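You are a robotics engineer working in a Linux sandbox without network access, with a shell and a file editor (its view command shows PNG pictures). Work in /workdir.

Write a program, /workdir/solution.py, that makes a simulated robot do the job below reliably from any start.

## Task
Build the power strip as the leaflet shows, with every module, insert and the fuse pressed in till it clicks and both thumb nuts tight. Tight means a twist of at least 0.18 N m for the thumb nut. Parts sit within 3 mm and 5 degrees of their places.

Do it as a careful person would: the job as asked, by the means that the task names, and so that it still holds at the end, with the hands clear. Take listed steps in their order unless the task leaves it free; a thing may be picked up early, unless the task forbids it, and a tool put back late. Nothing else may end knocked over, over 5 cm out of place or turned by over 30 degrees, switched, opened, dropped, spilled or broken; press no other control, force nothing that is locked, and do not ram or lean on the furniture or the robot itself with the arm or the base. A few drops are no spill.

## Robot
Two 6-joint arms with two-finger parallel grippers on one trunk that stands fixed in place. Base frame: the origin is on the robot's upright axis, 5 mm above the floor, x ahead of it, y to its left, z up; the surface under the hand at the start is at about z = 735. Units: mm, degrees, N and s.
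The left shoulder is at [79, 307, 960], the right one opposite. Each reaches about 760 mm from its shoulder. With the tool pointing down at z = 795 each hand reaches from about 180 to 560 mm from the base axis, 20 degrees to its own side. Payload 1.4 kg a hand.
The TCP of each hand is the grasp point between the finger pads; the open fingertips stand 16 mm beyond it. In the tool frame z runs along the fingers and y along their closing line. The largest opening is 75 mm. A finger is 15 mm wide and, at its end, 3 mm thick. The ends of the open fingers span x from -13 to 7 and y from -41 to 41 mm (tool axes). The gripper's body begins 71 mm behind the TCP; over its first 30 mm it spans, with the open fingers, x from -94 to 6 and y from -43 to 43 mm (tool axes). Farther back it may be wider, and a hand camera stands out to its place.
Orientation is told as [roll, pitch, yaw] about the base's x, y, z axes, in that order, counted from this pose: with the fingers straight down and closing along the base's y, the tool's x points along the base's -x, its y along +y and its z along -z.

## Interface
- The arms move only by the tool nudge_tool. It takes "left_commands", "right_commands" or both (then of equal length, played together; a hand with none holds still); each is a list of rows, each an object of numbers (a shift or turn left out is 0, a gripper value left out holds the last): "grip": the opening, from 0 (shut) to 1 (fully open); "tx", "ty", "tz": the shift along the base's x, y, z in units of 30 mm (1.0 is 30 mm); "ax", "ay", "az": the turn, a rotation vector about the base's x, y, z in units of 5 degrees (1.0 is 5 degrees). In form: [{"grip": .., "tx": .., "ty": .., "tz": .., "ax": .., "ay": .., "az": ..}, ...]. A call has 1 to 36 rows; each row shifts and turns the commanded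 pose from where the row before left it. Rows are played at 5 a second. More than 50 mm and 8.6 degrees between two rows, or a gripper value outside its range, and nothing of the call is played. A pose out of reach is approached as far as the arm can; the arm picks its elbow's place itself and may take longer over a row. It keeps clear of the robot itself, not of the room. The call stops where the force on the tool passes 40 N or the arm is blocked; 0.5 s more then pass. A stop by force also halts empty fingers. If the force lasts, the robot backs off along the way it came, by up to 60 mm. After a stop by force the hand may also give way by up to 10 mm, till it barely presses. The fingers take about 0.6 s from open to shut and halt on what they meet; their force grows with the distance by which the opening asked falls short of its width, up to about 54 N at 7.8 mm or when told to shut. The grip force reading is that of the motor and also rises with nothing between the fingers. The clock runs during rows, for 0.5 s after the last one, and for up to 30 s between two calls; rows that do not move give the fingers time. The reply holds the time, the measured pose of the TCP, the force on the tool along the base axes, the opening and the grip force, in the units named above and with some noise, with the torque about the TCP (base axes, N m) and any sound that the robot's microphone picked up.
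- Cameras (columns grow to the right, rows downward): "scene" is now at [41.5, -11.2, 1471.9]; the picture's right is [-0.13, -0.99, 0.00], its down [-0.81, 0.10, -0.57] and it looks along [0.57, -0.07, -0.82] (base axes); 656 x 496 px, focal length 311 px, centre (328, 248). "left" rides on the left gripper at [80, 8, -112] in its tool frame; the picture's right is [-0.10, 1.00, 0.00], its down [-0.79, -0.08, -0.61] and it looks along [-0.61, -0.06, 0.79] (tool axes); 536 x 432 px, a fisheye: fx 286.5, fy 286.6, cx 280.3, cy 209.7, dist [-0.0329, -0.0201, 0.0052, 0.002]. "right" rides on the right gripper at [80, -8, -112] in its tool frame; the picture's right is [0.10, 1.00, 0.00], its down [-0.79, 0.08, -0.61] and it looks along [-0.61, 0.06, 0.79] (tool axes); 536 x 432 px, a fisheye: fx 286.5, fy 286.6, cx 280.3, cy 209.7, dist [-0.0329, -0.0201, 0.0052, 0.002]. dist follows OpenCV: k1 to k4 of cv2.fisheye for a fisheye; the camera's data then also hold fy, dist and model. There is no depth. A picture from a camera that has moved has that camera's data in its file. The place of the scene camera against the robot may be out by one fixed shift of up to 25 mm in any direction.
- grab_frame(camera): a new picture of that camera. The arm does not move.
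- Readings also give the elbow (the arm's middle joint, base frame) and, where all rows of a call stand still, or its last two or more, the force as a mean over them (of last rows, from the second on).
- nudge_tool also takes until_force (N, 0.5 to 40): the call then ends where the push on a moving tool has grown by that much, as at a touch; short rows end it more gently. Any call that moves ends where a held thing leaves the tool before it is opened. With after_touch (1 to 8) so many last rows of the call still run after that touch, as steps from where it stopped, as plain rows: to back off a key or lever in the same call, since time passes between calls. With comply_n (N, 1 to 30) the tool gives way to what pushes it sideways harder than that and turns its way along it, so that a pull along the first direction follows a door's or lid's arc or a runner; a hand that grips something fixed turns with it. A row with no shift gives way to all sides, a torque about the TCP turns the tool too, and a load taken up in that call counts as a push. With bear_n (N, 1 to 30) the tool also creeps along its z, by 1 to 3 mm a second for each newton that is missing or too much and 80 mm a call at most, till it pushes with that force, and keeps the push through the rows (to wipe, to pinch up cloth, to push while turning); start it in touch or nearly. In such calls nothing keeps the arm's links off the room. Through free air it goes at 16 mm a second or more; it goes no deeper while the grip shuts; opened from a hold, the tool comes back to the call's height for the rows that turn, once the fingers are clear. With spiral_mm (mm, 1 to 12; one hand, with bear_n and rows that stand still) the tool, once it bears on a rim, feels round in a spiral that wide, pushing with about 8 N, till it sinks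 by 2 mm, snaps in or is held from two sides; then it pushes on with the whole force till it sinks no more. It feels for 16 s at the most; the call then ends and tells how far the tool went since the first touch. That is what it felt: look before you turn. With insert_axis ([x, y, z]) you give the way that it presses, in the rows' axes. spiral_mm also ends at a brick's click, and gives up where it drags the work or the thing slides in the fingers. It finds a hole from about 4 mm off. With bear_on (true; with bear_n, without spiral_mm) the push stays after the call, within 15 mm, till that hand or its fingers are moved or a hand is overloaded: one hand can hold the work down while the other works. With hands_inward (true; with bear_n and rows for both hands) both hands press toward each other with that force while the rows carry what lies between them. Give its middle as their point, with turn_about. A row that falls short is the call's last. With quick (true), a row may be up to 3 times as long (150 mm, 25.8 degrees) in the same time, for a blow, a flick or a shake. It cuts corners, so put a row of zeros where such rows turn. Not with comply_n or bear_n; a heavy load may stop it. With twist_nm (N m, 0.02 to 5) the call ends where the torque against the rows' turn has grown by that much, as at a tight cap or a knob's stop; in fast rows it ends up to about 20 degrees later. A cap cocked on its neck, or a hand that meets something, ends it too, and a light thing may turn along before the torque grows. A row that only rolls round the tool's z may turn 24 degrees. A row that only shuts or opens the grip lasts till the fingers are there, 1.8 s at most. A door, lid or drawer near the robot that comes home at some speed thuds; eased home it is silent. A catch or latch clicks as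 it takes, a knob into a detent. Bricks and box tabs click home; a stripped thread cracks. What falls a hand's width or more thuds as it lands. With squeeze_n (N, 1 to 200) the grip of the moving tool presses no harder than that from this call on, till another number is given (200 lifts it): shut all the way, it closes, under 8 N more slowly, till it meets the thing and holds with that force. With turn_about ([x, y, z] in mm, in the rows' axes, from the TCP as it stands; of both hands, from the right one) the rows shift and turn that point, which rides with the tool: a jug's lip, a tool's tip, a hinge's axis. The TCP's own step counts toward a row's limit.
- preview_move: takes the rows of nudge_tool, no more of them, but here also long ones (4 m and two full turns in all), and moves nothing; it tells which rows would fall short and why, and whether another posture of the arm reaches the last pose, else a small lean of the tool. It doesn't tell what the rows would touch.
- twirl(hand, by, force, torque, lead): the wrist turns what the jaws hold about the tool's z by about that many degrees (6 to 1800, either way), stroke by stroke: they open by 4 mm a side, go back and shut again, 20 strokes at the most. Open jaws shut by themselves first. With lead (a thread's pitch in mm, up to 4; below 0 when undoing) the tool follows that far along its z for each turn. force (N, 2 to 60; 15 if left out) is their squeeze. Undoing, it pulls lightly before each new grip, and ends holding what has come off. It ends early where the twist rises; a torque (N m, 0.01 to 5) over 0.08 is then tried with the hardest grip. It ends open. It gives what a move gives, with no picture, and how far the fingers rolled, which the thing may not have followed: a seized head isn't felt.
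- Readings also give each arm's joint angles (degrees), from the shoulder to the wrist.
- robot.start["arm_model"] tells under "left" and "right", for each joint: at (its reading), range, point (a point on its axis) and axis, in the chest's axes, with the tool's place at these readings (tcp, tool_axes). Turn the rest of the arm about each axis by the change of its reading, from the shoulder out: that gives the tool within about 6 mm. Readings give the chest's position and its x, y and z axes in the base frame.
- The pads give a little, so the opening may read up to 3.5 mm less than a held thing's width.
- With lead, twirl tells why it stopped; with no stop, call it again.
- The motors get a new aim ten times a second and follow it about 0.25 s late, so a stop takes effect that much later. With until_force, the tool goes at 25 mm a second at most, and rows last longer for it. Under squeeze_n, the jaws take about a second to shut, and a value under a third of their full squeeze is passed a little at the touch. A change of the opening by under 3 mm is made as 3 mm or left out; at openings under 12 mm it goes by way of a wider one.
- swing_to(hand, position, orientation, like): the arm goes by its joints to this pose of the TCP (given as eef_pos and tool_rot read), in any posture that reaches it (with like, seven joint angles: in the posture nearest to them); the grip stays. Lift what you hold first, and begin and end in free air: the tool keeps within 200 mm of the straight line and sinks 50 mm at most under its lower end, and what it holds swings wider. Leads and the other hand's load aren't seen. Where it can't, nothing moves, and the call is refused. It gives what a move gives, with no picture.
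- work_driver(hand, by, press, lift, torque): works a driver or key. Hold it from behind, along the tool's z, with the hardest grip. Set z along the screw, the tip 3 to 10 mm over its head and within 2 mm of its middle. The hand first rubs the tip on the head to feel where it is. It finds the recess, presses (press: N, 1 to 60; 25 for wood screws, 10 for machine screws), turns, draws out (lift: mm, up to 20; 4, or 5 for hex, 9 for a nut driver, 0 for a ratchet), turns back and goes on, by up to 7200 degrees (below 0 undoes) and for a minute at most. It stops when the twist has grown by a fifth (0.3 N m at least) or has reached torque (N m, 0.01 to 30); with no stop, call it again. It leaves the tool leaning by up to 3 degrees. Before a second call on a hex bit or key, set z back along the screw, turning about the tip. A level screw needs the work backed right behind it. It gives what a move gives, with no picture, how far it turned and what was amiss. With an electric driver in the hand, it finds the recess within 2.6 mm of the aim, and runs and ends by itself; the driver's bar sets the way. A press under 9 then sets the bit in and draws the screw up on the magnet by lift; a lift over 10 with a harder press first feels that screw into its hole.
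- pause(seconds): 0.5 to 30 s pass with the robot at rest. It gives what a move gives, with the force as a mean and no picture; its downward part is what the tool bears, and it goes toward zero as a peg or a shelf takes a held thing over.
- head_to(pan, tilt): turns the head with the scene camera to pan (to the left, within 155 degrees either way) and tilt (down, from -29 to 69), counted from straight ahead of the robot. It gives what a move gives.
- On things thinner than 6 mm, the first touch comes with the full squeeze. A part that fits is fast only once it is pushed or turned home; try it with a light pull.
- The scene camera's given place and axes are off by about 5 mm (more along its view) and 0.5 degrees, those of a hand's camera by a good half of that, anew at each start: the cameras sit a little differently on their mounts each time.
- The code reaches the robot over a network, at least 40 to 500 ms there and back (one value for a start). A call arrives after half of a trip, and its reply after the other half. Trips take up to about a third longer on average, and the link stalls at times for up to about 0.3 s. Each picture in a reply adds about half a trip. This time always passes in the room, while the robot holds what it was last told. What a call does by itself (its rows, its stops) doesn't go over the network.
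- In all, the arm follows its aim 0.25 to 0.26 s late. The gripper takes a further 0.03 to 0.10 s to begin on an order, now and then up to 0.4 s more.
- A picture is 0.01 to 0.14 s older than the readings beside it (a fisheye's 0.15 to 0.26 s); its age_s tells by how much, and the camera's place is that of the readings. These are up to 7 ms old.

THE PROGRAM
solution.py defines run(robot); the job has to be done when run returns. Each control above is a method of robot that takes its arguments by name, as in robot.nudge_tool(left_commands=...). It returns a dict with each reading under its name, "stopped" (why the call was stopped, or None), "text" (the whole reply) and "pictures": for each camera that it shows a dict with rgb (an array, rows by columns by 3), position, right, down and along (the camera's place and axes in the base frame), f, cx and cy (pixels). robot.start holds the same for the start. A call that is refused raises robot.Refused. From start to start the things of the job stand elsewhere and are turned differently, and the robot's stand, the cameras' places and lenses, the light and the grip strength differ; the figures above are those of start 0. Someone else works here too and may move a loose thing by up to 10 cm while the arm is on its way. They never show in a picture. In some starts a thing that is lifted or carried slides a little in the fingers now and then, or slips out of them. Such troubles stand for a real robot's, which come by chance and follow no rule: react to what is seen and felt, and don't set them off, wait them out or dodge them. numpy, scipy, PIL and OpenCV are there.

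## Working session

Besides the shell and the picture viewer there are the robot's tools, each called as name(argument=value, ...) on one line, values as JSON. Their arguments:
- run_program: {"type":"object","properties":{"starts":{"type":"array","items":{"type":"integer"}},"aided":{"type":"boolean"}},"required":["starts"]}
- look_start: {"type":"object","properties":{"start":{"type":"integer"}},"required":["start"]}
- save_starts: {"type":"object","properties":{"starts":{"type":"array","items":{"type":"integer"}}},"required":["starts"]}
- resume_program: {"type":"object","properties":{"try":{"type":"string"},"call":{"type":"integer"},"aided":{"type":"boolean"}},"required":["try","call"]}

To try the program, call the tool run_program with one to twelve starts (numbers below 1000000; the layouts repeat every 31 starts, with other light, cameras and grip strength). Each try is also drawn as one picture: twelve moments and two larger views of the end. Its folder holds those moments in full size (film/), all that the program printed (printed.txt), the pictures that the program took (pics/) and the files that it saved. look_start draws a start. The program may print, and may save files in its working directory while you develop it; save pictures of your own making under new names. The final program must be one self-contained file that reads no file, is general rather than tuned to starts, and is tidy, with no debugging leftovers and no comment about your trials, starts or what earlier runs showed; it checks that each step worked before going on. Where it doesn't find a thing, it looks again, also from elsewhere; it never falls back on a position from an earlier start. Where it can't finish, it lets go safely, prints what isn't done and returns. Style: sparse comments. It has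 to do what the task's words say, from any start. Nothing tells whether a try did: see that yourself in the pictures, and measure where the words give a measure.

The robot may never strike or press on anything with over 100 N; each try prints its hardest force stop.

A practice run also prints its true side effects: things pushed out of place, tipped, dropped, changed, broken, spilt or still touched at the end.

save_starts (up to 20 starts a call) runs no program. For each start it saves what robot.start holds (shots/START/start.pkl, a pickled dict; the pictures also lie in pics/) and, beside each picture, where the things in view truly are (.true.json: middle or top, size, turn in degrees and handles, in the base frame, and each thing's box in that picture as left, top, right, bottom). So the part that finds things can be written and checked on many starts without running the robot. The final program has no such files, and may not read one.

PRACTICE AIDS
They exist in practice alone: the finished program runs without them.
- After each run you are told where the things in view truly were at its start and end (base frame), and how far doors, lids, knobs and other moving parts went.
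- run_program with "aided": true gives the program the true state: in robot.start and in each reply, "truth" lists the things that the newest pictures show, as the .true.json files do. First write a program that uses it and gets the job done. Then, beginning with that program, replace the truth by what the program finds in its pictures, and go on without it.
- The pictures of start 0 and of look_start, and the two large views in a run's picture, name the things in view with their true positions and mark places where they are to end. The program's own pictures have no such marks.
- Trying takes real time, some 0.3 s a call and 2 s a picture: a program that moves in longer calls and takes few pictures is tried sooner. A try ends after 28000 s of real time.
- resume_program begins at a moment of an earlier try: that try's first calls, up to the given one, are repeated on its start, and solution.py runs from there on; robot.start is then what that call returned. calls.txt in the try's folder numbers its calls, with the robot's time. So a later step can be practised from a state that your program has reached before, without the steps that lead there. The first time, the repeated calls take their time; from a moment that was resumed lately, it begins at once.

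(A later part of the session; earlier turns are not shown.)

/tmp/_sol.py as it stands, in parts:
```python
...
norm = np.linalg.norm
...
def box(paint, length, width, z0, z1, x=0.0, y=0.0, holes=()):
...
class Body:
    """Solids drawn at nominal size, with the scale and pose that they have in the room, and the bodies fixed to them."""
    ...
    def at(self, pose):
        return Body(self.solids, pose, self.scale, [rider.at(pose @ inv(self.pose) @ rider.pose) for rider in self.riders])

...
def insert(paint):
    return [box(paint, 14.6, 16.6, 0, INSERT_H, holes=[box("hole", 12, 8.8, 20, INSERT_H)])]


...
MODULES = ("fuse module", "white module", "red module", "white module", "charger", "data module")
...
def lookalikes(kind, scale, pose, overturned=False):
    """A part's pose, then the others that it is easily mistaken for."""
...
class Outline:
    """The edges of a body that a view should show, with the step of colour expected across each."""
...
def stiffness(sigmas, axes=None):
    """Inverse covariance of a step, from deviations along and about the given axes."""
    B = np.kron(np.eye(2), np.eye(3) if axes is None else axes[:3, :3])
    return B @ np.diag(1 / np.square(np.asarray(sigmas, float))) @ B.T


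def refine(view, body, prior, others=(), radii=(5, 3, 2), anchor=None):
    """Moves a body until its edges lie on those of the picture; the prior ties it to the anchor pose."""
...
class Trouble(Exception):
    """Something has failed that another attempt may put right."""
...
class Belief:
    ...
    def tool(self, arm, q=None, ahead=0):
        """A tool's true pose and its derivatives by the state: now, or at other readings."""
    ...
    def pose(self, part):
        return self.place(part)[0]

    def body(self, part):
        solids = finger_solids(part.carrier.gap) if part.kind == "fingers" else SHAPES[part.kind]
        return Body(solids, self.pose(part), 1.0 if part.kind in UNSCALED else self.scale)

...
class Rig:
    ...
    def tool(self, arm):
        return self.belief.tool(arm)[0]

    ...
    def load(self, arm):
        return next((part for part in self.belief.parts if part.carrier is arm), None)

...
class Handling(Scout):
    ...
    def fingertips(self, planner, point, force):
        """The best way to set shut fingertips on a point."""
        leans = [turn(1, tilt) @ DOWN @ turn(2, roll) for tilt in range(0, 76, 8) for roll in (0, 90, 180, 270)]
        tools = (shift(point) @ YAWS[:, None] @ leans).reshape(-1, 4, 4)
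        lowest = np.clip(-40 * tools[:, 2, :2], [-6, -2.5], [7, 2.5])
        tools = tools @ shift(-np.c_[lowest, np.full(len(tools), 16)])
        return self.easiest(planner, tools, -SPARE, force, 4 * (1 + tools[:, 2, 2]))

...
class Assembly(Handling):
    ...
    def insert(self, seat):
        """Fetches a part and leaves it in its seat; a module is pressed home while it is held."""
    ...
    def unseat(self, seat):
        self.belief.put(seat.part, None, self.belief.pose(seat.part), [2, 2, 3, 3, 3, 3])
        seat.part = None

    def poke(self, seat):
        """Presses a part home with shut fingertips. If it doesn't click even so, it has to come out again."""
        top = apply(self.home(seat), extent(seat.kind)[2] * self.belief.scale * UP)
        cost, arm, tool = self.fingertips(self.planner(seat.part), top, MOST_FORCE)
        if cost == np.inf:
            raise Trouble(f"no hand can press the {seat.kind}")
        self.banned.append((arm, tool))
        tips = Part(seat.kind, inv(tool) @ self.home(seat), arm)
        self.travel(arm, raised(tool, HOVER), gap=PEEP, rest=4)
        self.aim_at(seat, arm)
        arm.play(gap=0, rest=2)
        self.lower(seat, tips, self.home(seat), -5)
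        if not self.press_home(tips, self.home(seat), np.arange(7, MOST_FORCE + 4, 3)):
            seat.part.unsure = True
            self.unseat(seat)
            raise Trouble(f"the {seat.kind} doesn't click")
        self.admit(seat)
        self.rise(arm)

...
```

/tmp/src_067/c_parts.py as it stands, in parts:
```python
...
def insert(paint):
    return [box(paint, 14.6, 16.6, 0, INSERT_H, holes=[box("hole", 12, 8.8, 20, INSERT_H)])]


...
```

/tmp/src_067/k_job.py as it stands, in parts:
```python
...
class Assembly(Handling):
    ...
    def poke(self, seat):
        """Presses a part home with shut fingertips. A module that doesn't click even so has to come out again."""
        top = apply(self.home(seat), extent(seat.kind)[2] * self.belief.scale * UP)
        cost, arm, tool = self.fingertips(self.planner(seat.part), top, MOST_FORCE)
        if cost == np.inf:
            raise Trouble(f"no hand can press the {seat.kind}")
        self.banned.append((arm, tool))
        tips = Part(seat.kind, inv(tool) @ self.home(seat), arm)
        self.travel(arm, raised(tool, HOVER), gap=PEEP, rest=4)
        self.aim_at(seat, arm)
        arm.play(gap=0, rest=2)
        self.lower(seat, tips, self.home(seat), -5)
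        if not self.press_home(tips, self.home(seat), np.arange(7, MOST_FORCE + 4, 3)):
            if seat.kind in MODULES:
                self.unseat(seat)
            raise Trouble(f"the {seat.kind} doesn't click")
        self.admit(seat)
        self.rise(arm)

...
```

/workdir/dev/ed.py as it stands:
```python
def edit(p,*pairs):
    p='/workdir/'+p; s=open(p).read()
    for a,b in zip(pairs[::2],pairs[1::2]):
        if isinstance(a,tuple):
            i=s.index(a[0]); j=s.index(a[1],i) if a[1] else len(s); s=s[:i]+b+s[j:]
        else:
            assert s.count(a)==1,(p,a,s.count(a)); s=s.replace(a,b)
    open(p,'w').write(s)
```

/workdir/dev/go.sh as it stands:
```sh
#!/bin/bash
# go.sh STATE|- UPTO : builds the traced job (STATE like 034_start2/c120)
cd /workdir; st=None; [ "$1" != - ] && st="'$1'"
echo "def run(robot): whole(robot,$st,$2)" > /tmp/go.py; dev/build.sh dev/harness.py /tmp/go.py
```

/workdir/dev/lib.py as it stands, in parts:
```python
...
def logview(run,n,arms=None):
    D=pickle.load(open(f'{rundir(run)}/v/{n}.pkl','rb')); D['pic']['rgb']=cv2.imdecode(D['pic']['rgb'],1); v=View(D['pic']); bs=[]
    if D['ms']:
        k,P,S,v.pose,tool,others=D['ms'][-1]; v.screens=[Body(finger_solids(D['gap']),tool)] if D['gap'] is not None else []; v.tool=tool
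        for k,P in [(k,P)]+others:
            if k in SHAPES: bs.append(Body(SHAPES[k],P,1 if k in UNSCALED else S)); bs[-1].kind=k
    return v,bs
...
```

resume_program(try="067_start230", call=311, aided=true)

```text
start 230: the program ran to its end; ended at 1166 s after 66 calls; force stops 0; side effects: none; picture: runs/068_start230/film.png
truly, at the start (base frame, mm): module channel middle [483.0, 43.0, 773.0], turned -89.0 degrees; end block middle [477.0, 405.0, 760.0], turned -130.0 degrees; end block middle [324.0, -56.0, 760.0], turned 27.0 degrees; strip cover middle [396.0, 39.0, 756.0], turned 88.0 degrees; fuse module middle [271.0, -303.0, 763.0], turned -84.0 degrees; mains module middle [281.0, 250.0, 763.0], turned 50.0 degrees; mains module middle [569.0, -434.0, 763.0], turned 79.0 degrees; mains module middle [319.0, -195.0, 763.0], turned -120.0 degrees; charger module middle [568.0, 148.0, 763.0], turned 111.0 degrees; data module middle [526.0, 305.0, 763.0], turned -131.0 degrees; data insert middle [453.0, 294.0, 753.0], turned -61.0 degrees; data insert middle [272.0, 89.0, 753.0], turned -98.0 degrees; fuse carrier middle [497.0, -201.0, 754.0], turned 134.0 degrees; thumb nut middle [330.0, -259.0, 753.0], turned 113.0 degrees; thumb nut middle [322.0, 44.0, 753.0], turned 34.0 degrees; fuse block middle [351.0, -320.0, 767.0], turned 91.0 degrees
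truly, at the end (base frame, mm): module channel middle [483.0, 43.0, 773.0], turned -89.0 degrees; end block middle [477.0, 405.0, 760.0], turned -130.0 degrees; end block middle [324.0, -56.0, 760.0], turned 27.0 degrees; strip cover middle [394.0, 39.0, 756.0], turned 88.0 degrees; fuse module middle [481.0, 161.0, 769.0], turned 91.0 degrees; mains module middle [281.0, 250.0, 763.0], turned 50.0 degrees; mains module middle [569.0, -434.0, 763.0], turned 79.0 degrees; mains module middle [319.0, -195.0, 763.0], turned -120.0 degrees; charger module middle [568.0, 148.0, 763.0], turned 111.0 degrees; data module middle [526.0, 305.0, 763.0], turned -131.0 degrees; data insert middle [453.0, 294.0, 753.0], turned -61.0 degrees; data insert middle [272.0, 89.0, 753.0], turned -98.0 degrees; fuse carrier middle [497.0, -201.0, 754.0], turned 134.0 degrees; thumb nut middle [330.0, -259.0, 753.0], turned 113.0 degrees; thumb nut middle [322.0, 44.0, 753.0], turned 34.0 degrees; power strip leaflet middle [707.0, 48.0, 878.0], turned -89.0 degrees
```

resume_program(try="067_start225", call=772, aided=true)

```text
start 225: the program ran to its end; ended at 2743 s after 179 calls; force stops 0; side effects: none; picture: runs/069_start225/film.png
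truly, at the start (base frame, mm): module channel middle [478.0, -58.0, 760.0], turned -97.0 degrees; end block middle [355.0, 165.0, 747.0], turned 148.0 degrees; end block middle [323.0, -468.0, 747.0], turned -167.0 degrees; strip cover middle [344.0, -76.0, 742.0], turned -96.0 degrees; fuse module middle [622.0, -349.0, 750.0], turned 170.0 degrees; mains module middle [514.0, 246.0, 750.0], turned -15.0 degrees; mains module middle [492.0, -505.0, 750.0], turned 178.0 degrees; mains module middle [627.0, -424.0, 750.0], turned 121.0 degrees; charger module middle [332.0, 384.0, 750.0], turned -54.0 degrees; data module middle [572.0, 7.0, 750.0], turned -138.0 degrees; data insert middle [287.0, 4.0, 739.0], turned 44.0 degrees; data insert middle [631.0, 212.0, 739.0], turned 118.0 degrees; fuse carrier middle [504.0, -330.0, 740.0], turned -49.0 degrees; thumb nut middle [552.0, -163.0, 739.0], turned -49.0 degrees; thumb nut middle [406.0, -89.0, 739.0], turned -101.0 degrees; fuse block middle [294.0, -398.0, 742.0], turned -97.0 degrees
truly, at the end (base frame, mm): module channel middle [458.0, -97.0, 760.0], turned -105.0 degrees; end block middle [502.0, 63.0, 753.0], turned -105.0 degrees; end block middle [415.0, -256.0, 753.0], turned 75.0 degrees; strip cover middle [346.0, -76.0, 742.0], turned -96.0 degrees; fuse module middle [490.0, 21.0, 756.0], turned -105.0 degrees; mains module middle [477.0, -26.0, 756.0], turned -106.0 degrees; mains module middle [465.0, -74.0, 756.0], turned -105.0 degrees; mains module middle [452.0, -121.0, 756.0], turned -105.0 degrees; charger module middle [439.0, -168.0, 757.0], turned -106.0 degrees; data module middle [425.0, -217.0, 759.0], turned -105.0 degrees; data insert middle [427.0, -208.0, 776.0], turned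 -105.0 degrees; data insert middle [631.0, 212.0, 739.0], turned 118.0 degrees; fuse carrier middle [490.0, 21.0, 771.0], turned 138.0 degrees; thumb nut middle [552.0, -163.0, 739.0], turned -49.0 degrees; thumb nut middle [406.0, -89.0, 739.0], turned -101.0 degrees; fuse block middle [294.0, -398.0, 742.0], turned -97.0 degrees
blue insert: the blue insert doesn't click
blue insert: the blue insert lies otherwise than planned
blue insert: the blue insert lies otherwise than planned
blue insert: the blue insert lies otherwise than planned
```

resume_program(try="067_start228", call=805, aided=true)

```text
start 228: the program ran to its end; ended at 2514 s after 44 calls; force stops 0; side effects: none; picture: runs/070_start228/film.png
truly, at the start (base frame, mm): module channel middle [523.0, 68.0, 760.0], turned -92.0 degrees; end block middle [391.0, 360.0, 747.0], turned 110.0 degrees; end block middle [457.0, -189.0, 747.0], turned 97.0 degrees; strip cover middle [420.0, 76.0, 743.0], turned -99.0 degrees; fuse module middle [307.0, -179.0, 751.0], turned 111.0 degrees; mains module middle [353.0, 203.0, 751.0], turned -77.0 degrees; mains module middle [629.0, -236.0, 751.0], turned -64.0 degrees; mains module middle [666.0, -366.0, 751.0], turned -69.0 degrees; charger module middle [518.0, 453.0, 751.0], turned -118.0 degrees; data module middle [561.0, 335.0, 751.0], turned -3.0 degrees; data insert middle [599.0, 450.0, 740.0], turned -139.0 degrees; data insert middle [628.0, 308.0, 740.0], turned 32.0 degrees; fuse carrier middle [609.0, -41.0, 740.0], turned -29.0 degrees; thumb nut middle [322.0, -12.0, 740.0], turned 86.0 degrees; thumb nut middle [332.0, -98.0, 740.0], turned -137.0 degrees; fuse block middle [370.0, -270.0, 742.0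], turned -97.0 degrees
truly, at the end (base frame, mm): module channel middle [488.0, 90.0, 760.0], turned -90.0 degrees; end block middle [489.0, -75.0, 754.0], turned 90.0 degrees; strip cover middle [488.0, 91.0, 764.0], turned -90.0 degrees; fuse module middle [488.0, 214.0, 757.0], turned 90.0 degrees; mains module middle [488.0, 164.0, 757.0], turned -90.0 degrees; mains module middle [488.0, 115.0, 757.0], turned -90.0 degrees; mains module middle [488.0, 66.0, 757.0], turned -89.0 degrees; charger module middle [489.0, 17.0, 757.0], turned 90.0 degrees; data module middle [489.0, -33.0, 757.0], turned -90.0 degrees; data insert middle [489.0, -21.0, 774.0], turned -90.0 degrees; data insert middle [489.0, -44.0, 774.0], turned -90.0 degrees; fuse carrier middle [488.0, 214.0, 771.0], turned -45.0 degrees; thumb nut middle [322.0, -12.0, 740.0], turned 86.0 degrees; thumb nut middle [332.0, -98.0, 740.0], turned -137.0 degrees; visiting cards middle [353.0, -470.0, 742.0], turned -1.0 degrees; power strip leaflet middle [772.0, 29.0, 865.0], turned -99.0 degrees
cover: the cover lies otherwise than planned
```

```bash
cd /workdir; export OMP_NUM_THREADS=1; for r in 068 069 070; do python dev/lg.py $r | cut -c1-420; done
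```

```text
 311 recover @320 fus .60 82 BAD s2[.7 -.5 7.3] 327 seek fuse
331 take fuse right at [346 127 766] w 46.5 lean 48 -> -42 [420 -200 744] stage 20.4 s1[-.9 .1 0] gap 45.6 [-.5 -.2 -.2] s1[-2.8 -.1 -2.4] 348 seek fuse
352 take fuse left at [419 -199 744] w 46.5 lean 36 -> 35.9 [485 167 750] final 10.5 s2[-1 .2 .4] gap 45.6 [.5 .4 0] s2[-.8 .7 -.6] 369L[-.2 -.8 11.8] F10[1.5 -1 5.8] F13[0 -1.3 3.6] F16[-3.3 .7 1.4] *snap* F19[-4.9 .8 -1.7] 377 admit (0) 0 [-4.3 -5.6 .4] 1
== 377 fuse 138s END 377 138s undone [white red white charger data end block end block fuse blue insert yellow insert cover nut nut]
 772 recover @781 blu .45 18 BAD 781 gauge (0) inf @783 blu .63 26 [-.3 -.8 .4] 783 gauge (0) -.8 783 admit (4) 0 [-1.6 -4.2 .2] 180 783 fingertips (0) .1 right 0 790L[-.1 -1.6 1.6] F7[-.9 -1.8 1.6] F10[.4 -1.4 1.6] F13[-.5 -2 1.5] F16[-1 -1.9 1.9] F19[.1 -1.8 1.6] F22[-.1 -.8 2.2] F25[-.8 -.3 3.6] F28[.2 -2.6 .6] F31[.6 -4.6 -1.8]
TROUBLE 800 the blue insert doesn't click 800 recover @809 blu .57 29 BAD 809 fingertips (0) .3 right 0 809 fingertips (0) 0 right 0 s1[-1.3 .7 -1.4] 818 seek blue insert @820 cha .90 902 [-7.2 2.4 2] 822 fingertips (0) .1 right 0 822 fingertips (0) 0 right 0 s1[-1 .7 -1.4] 831 seek blue insert @833 cha .86 722 [1.7 -6.6 -3.4] 835 fingertips (0) .1 right 0 835 fingertips (0) 0 right 0 s1[-.7 1 -.4] 844 seek blue inse
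TROUBLE 855 the blue insert lies otherwise than planned 855 recover @862 cha .45 150 BAD 862 fingertips (0) 1.2 right 0 862 fingertips (0) .1 right 0 @865 cha .73 782 [1 1.4 1.1] @865 blu .79 25 [-1.1 0 -3.5] s1[-1 1 1.1] 871 seek blue insert @873 cha .89 866 [2.1 -5.9 -1.3] @875 cha .73 1055 [-1.5 -1.2 0] @875 blu .65 26 BAD 875 fingertips (0) .1 right 0 875 fingertips (0) 0 right 0 s1[-.4 1.5 .9] 884 seek blue inse
TROUBLE 891 the blue insert lies otherwise than planned 891 recover @898 cha .47 157 BAD 898 fingertips (0) 0 right 0 898 fingertips (0) 0 right 0 @901 cha .80 1244 [4.6 -.3 -.6] s1[.2 .4 -1.1] 907 seek blue insert @911 blu .79 37 [-.8 6.6 -1.9] @913 cha .69 415 [-.4 -.1 -.2] @913 blu .66 33 BAD @913 blu .70 28 @913 blu .72 28 913 fingertips (0) .4 right 0 913 fingertips (0) .1 right 0 @916 blu .76 29 [9.1 4 1.5]
TROUBLE 916 the blue insert lies otherwise than planned 916 recover @923 cha .45 150 BAD 923 fingertips (0) 1.3 right 0 923 fingertips (0) .1 right 0 @926 cha .90 740 [-.9 3.6 3.1] s1[-2.2 -.1 -1.4] 932 seek blue insert @934 cha .90 934 [1.3 -12.4 -5.7] @936 cha .80 1037 [-3.8 -1.4 -.4] @938 blu .84 42 [-2.2 -2.3 2.6] @940 blu .71 27 [-.2 .4 .1] 940 fingertips (0) .1 right 0 940 fingertips (0) .1 right 0 @943 blu .74
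Traceback (most recent call last):
File "/workdir/dev/built.py", line 2435, in run job.persist(job.install,seat,7)
File "/workdir/dev/built.py", line 2059, in persist step(seat)
File "/workdir/dev/built.py", line 2071, in install self.insert(seat)
File "/workdir/dev/built.py", line 2138, in insert part, target = self.fetch(seat.kind, goals, MOST_FORCE if else seat.push)
File "/workdir/dev/built.py", line 1873, in fetch self.seek(kind, [])
File "/workdir/dev/built.py", line 2355, in g out=f(self,*a,**k)
File "/workdir/dev/built.py", line 1704, in seek self.inspect(part)
File "/workdir/dev/built.py", line 1769, in inspect self.confirm(self.peer([middle_of(part.kind, self.belief.scale, pose)], 200, tried, directions=directions), part)
File "/workdir/dev/built.py", line 1666, in peer self.travel(arm, tool, gap=gap, rest=4)
File "/workdir/dev/built.py", line 1478, in travel self.cross(arm, self.belief.joints(arm, tool), **options)
File "/workdir/dev/built.py", line 1508, in cross arm.follow(np.concatenate([[start], np.concatenate(legs)[1:], [goal]]), **options)
File "/workdir/dev/built.py", line 731, in follow self.play(path[1:] + drag(self.side, path[1:]) * np.tanh(25 * len(path) * np.diff(path, axis=0)), **options)
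File "/workdir/dev/built.py", line 2361, in play q0=self.q; _play(self,*a,**k); MOVES.append((ROBOT.n,self.side,sys._getframe(2).f_code.co_name if sys._getframe(1).f_code.co_name=='follow' else sys._getframe(1).f_code.co_name,q0,self.q,self.aim,self.reply[self.name+'_force'],self.reply[self.name+'_ft_torque'
File "/workdir/dev/built.py", line 713, in play self.read(self.robot.nudge_tool(**{self.name + "_commands": rows[first:first + 36]}, **options))
File "/workdir/dev/built.py", line 2320, in f if time.time()-T0>LIMIT: raise RuntimeError('time limit') RuntimeError: time limit 
== 951 failed 901s END 951 901s undone [blue insert yellow insert cover nut nut]
 805 recover 807 fingertips (0) .1 left 0 807 fingertips (0) 0 left 0 @809 cov .77 132 [.5 8.9 10.4]
TROUBLE 809 the cover lies otherwise than planned 809 recover 816 fingertips (0) .1 left 0 816 fingertips (0) 0 left 0 s1[-.6 0 .1] 825 seek cover
829 take cover left at [417 82.9 728] w 53.3 lean 12 -> 12 [495 85.7 749] final 9.3 @832 cov .83 255 [-.1 -2.8 2.8] s1[-.6 -.9 0] gap 52.7 [.9 .1 -.3] s2[-1.1 1.9 -2.1] 844L[1 .8 6.2] F3[.5 1.5 -2.2] 849 gauge (0) 1.2 849 admit (1) 0 [-6.9 4.6 .1] 0
== 849 cover 130s END 849 130s undone [nut nut]
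```

```bash
cd /workdir && export OMP_NUM_THREADS=1 && python - <<'E'
import sys; sys.path.insert(0,'dev')
from ed import edit
edit('src/k_job.py',
'''        """Presses a part home with shut fingertips. If it doesn't click even so, it has to come out again."""''',
'''        """Presses a part home with shut fingertips. A module that doesn't click even so has to come out again."""''',
'''            seat.part.unsure = True
            self.unseat(seat)
            raise Trouble(f"the {seat.kind} doesn't click")''',
'''            if seat.kind in MODULES:
                self.unseat(seat)
            raise Trouble(f"the {seat.kind} doesn't click")''')
E
cat > /tmp/t4.py <<'E'
import sys,re; sys.path.insert(0,'/workdir/dev')
from lib import *
import _sol
out=pickle.load(open('/tmp/ins.pkl','rb'))
wrong={('067_222',645),('067_225',829),('064_212',365),('067_222',514),('067_225',540),('067_225',550),('067_225',563),('064_220',529)}
V={'now':(12,8.8,1),'thin':(12,8.8,.2),'11.4':(11.4,8.4,1),'11':(11,8.4,1),'11.4thin':(11.4,8.4,.2),'12x8.2':(12,8.2,1)}
W=[1]; _i=Outline.__init__
def init(s,view,body,*a,**k):
    _i(s,view,body,*a,**k); p=s.points/body.scale
    s.weight=s.weight*np.where((np.abs(np.abs(p[:,0])-5.8)<.5)&(np.abs(s.tangents[:,1])>.9),W[0],1)
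Outline.__init__=init
R=[]
for r,n,k,c,dist,up in out:
    if abs(up[2])>.2 or abs(c)<.3: continue
    v,bs=logview(r,n); b=bs[0]
    if v.tool is not None and norm(v.tool[:3,3]-b.pose[:3,3])<45: continue
    Ps=lookalikes(b.kind,b.scale,b.pose,True)[[0,2]]
    if (r,n) in wrong: Ps=Ps[::-1]; c=-c
    ms=[]
    for name,(x,y,W[0]) in V.items():
        p=k.split()[0]; body=Body([box(p,14.6,16.6,0,29,holes=[box('hole',x,y,20,29)])],None,b.scale)
        f=[refine(v,body.at(P),stiffness([3,3,1,.3,.3,2]),bs[1:],(4,2)) for P in Ps]
        ms.append(f[0].merit-f[1].merit)
    R.append((r,n,k[0],c,abs(up[0])>.7,ms))
for i,name in enumerate(V):
  print(name)
  for wide in (True,False):
    for lo,hi in ((.55,1),(.3,.55),(-.55,-.3),(-1,-.55)):
      S=sorted([x for x in R if x[4]==wide and lo<x[3]<=hi],key=lambda x:x[-1][i])
      if len(S)>2: print('  ',wide,lo,len(S),np.round(np.percentile([x[-1][i] for x in S],[0,5,25,50]),1),[(x[0][4:],x[1],round(x[-1][i])) for x in S[:3] if x[-1][i]<-1])
E
python /tmp/t4.py
```

```text
now
   True 0.55 154 [-1.5  3.2  8.8 12.3] [('227', 767, -2), ('227', 775, -1)]
   True 0.3 61 [-1.1  0.9  4.   4.7] [('187', 383, -1)]
   True -0.55 43 [-2.3  0.6  3.7  6. ] [('225', 798, -2)]
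   True -1 76 [-0.3  5.   8.  11.9] []
   False 0.55 12 [-13.3  -8.6  -1.8   7.3] [('225', 563, -13), ('225', 540, -5), ('225', 550, -4)]
   False -0.55 10 [ 2.9  3.2  8.2 10.3] []
   False -1 18 [-0.3  4.2 12.9 15.1] []
thin
   True 0.55 154 [-5.2  0.   5.7  9.8] [('228', 699, -5), ('180', 363, -2), ('188', 79, -1)]
   True 0.3 61 [-3.3 -1.4  0.7  1.7] [('169', 440, -3), ('185', 538, -3), ('187', 383, -3)]
   True -0.55 43 [-2.6  1.9  5.4  8.8] [('225', 798, -3)]
   True -1 76 [ 0.6  5.7 11.1 13.5] []
   False 0.55 12 [-8.2 -4.6  0.1  9. ] [('225', 563, -8), ('225', 889, -2)]
   False -0.55 10 [ 3.1  3.3  7.2 10. ] []
   False -1 18 [-0.3  2.3 11.6 12.5] []
11.4
   True 0.55 154 [-5.6  4.  10.3 13.9] [('195', 465, -6), ('227', 775, -1)]
   True 0.3 61 [-0.6  1.1  3.8  4.9] []
   True -0.55 43 [-1.3 -0.1  3.7  5.7] [('222', 595, -1), ('225', 798, -1)]
   True -1 76 [-2.9  5.2 11.8 14. ] [('227', 790, -3)]
   False 0.55 12 [-4.1 -3.2 -0.  12.8] [('225', 563, -4), ('225', 550, -2), ('225', 889, -1)]
   False -0.55 10 [3.7 4.5 6.6 9.5] []
   False -1 18 [-2.7  3.9 11.9 14.4] [('222', 643, -3)]
11
   True 0.55 154 [-4.8  2.8 10.  12.9] [('195', 465, -5), ('227', 775, -2)]
   True 0.3 61 [-2.1  1.3  3.6  4.6] [('187', 383, -2)]
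   True -0.55 43 [-1.9 -0.1  3.5  6.7] [('225', 798, -2)]
   True -1 76 [-4.3  5.7 12.  14.6] [('227', 805, -4), ('227', 790, -2)]
   False 0.55 12 [-4.1 -3.2  0.1  8.2] [('225', 563, -4), ('225', 550, -2), ('225', 889, -1)]
   False -0.55 10 [3.3 4.4 6.7 8.7] []
   False -1 18 [-2.7  3.9 11.9 13.8] [('222', 643, -3)]
11.4thin
   True 0.55 154 [-8.   0.6  7.9 12.4] [('195', 465, -8), ('228', 699, -5), ('206', 444, -3)]
   True 0.3 61 [-2.4 -1.5  0.6  1.8] [('169', 440, -2), ('187', 383, -2), ('169', 458, -2)]
   True -0.55 43 [-3.4  0.7  6.4  9.6] [('225', 798, -3)]
   True -1 76 [-3.8  5.8 10.9 12.4] [('227', 790, -4), ('227', 780, -2)]
   False 0.55 12 [-1.3 -0.4  3.3 10.2] [('225', 563, -1)]
   False -0.55 10 [3.3 3.4 5.1 7.6] []
   False -1 18 [-2.7  0.6  8.7 10.9] [('222', 643, -3)]
12x8.2
   True 0.55 154 [-7.9  0.5 10.4 14.8] [('222', 514, -8), ('166', 421, -7), ('195', 465, -7)]
   True 0.3 61 [-1.6  0.6  3.8  4.9] [('169', 458, -2)]
   True -0.55 43 [-1.8  0.4  2.8  6.4] [('225', 798, -2)]
   True -1 76 [-3.1  4.9  8.1 11.9] [('227', 780, -3), ('227', 790, -1)]
   False 0.55 12 [-4.1 -3.2  2.2  7.5] [('225', 563, -4), ('225', 550, -2)]
   False -0.55 10 [ 3.7  5.2  7.9 10.8] []
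   False -1 18 [-1.7  2.8 12.9 14.5] [('222', 643, -2)]
```

```bash
cd /workdir && export OMP_NUM_THREADS=1 && sed -i "s/^V=.*/V={'11.6x8.6':(11.6,8.6,1),'11.4x8.6':(11.4,8.6,1),'11.4x8.8':(11.4,8.8,1),'11.7x8.4':(11.7,8.4,1)}/" /tmp/t4.py && python /tmp/t4.py
```

```text
11.6x8.6
   True 0.55 154 [-1.1  4.3 10.3 13.8] [('227', 775, -1)]
   True 0.3 61 [-1.8  1.5  3.8  4.8] [('187', 383, -2)]
   True -0.55 43 [-1.2  0.6  3.3  5.6] [('225', 798, -1)]
   True -1 76 [-2.4  5.  10.1 13.5] [('227', 805, -2)]
   False 0.55 12 [-6.5 -4.5 -1.8  8.9] [('225', 563, -6), ('225', 889, -3), ('225', 550, -2)]
   False -0.55 10 [2.6 3.4 8.  9.5] []
   False -1 18 [-0.3  4.3 11.9 14.8] []
11.4x8.6
   True 0.55 154 [-0.8  3.7 10.2 13.4] []
   True 0.3 61 [-1.1  1.   3.7  4.5] [('187', 383, -1)]
   True -0.55 43 [-1.8 -1.1  3.8  5.8] [('210', 72, -2), ('225', 798, -1), ('222', 595, -1)]
   True -1 76 [-1.2  5.  12.  14.2] [('227', 790, -1)]
   False 0.55 12 [-8.2 -6.2 -1.7 12. ] [('225', 563, -8), ('225', 889, -4), ('225', 550, -2)]
   False -0.55 10 [2.5 3.9 6.6 9.5] []
   False -1 18 [ 1.4  4.5 11.9 15.4] []
11.4x8.8
   True 0.55 154 [-5.8  2.7  8.6 12. ] [('191', 484, -6), ('227', 775, -2)]
   True 0.3 61 [-1.8  1.   3.5  4.7] [('187', 383, -2)]
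   True -0.55 43 [-1.8 -0.5  3.2  5.5] [('210', 72, -2), ('225', 798, -2)]
   True -1 76 [-1.2  5.7 11.7 14.3] [('227', 790, -1)]
   False 0.55 12 [-11.6 -10.7  -3.3  12.9] [('225', 563, -12), ('225', 540, -10), ('225', 889, -6)]
   False -0.55 10 [4.1 4.2 7.6 9. ] []
   False -1 18 [-0.3  4.3 11.9 14.6] []
11.7x8.4
   True 0.55 154 [-3.3  4.1 11.2 14.8] [('232', 507, -3), ('206', 444, -1), ('220', 78, -1)]
   True 0.3 61 [-2.3  1.6  3.8  4.8] [('187', 383, -2)]
   True -0.55 43 [-1.2  0.7  3.8  6. ] [('225', 798, -1)]
   True -1 76 [-1.4  5.   9.7 13.6] [('227', 790, -1)]
   False 0.55 12 [-4.1 -3.2  0.2  7.5] [('225', 563, -4), ('225', 550, -2)]
   False -0.55 10 [ 2.5  3.4  6.6 10. ] []
   False -1 18 [-2.7  3.9 11.9 14.7] [('222', 643, -3)]
```

```bash
cd /workdir && export OMP_NUM_THREADS=1 && sed -i 's/box("hole", 12, 8.8, 20, INSERT_H)/box("hole", 11.6, 8.5, 20, INSERT_H)/' src/c_parts.py && diff -r /tmp/src_067 src; dev/go.sh - 15; cat solution.py
```

```text
diff -r /tmp/src_067/c_parts.py src/c_parts.py
19c19
<     return [box(paint, 14.6, 16.6, 0, INSERT_H, holes=[box("hole", 12, 8.8, 20, INSERT_H)])]
---
>     return [box(paint, 14.6, 16.6, 0, INSERT_H, holes=[box("hole", 11.6, 8.5, 20, INSERT_H)])]
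diff -r /tmp/src_067/k_job.py src/k_job.py
83c83
<         if self.belief.pose(part)[2, 3] > pose[2, 3] + 11:
---
>         if self.belief.pose(part)[2, 3] > pose[2, 3] + 11 and not part.fallen:
84a85
>             part.fallen = True      # it may as well have toppled between the fingers
89,90c90,93
<         part.unsure = part.fallen
<         self.confirm(self.picture(arm), part)
---
>         if part.fallen:     # lying in the open, it is best made out afresh
>             self.lose(part)
>         else:
>             self.confirm(self.picture(arm), part)
175c178,179
<         top, rear, planner = middle + corners[:, 2].max() * UP, (corners @ way).min() * way, self.planner(part)
---
>         top, planner = middle + corners[:, 2].max() * UP, self.planner(part)
>         rear = (corners @ way).min() * way * (part.kind != "cover")     # the cover is hooked inside its frame
import sys
sys.path.insert(0, "/workdir/dev")
from built import run
```

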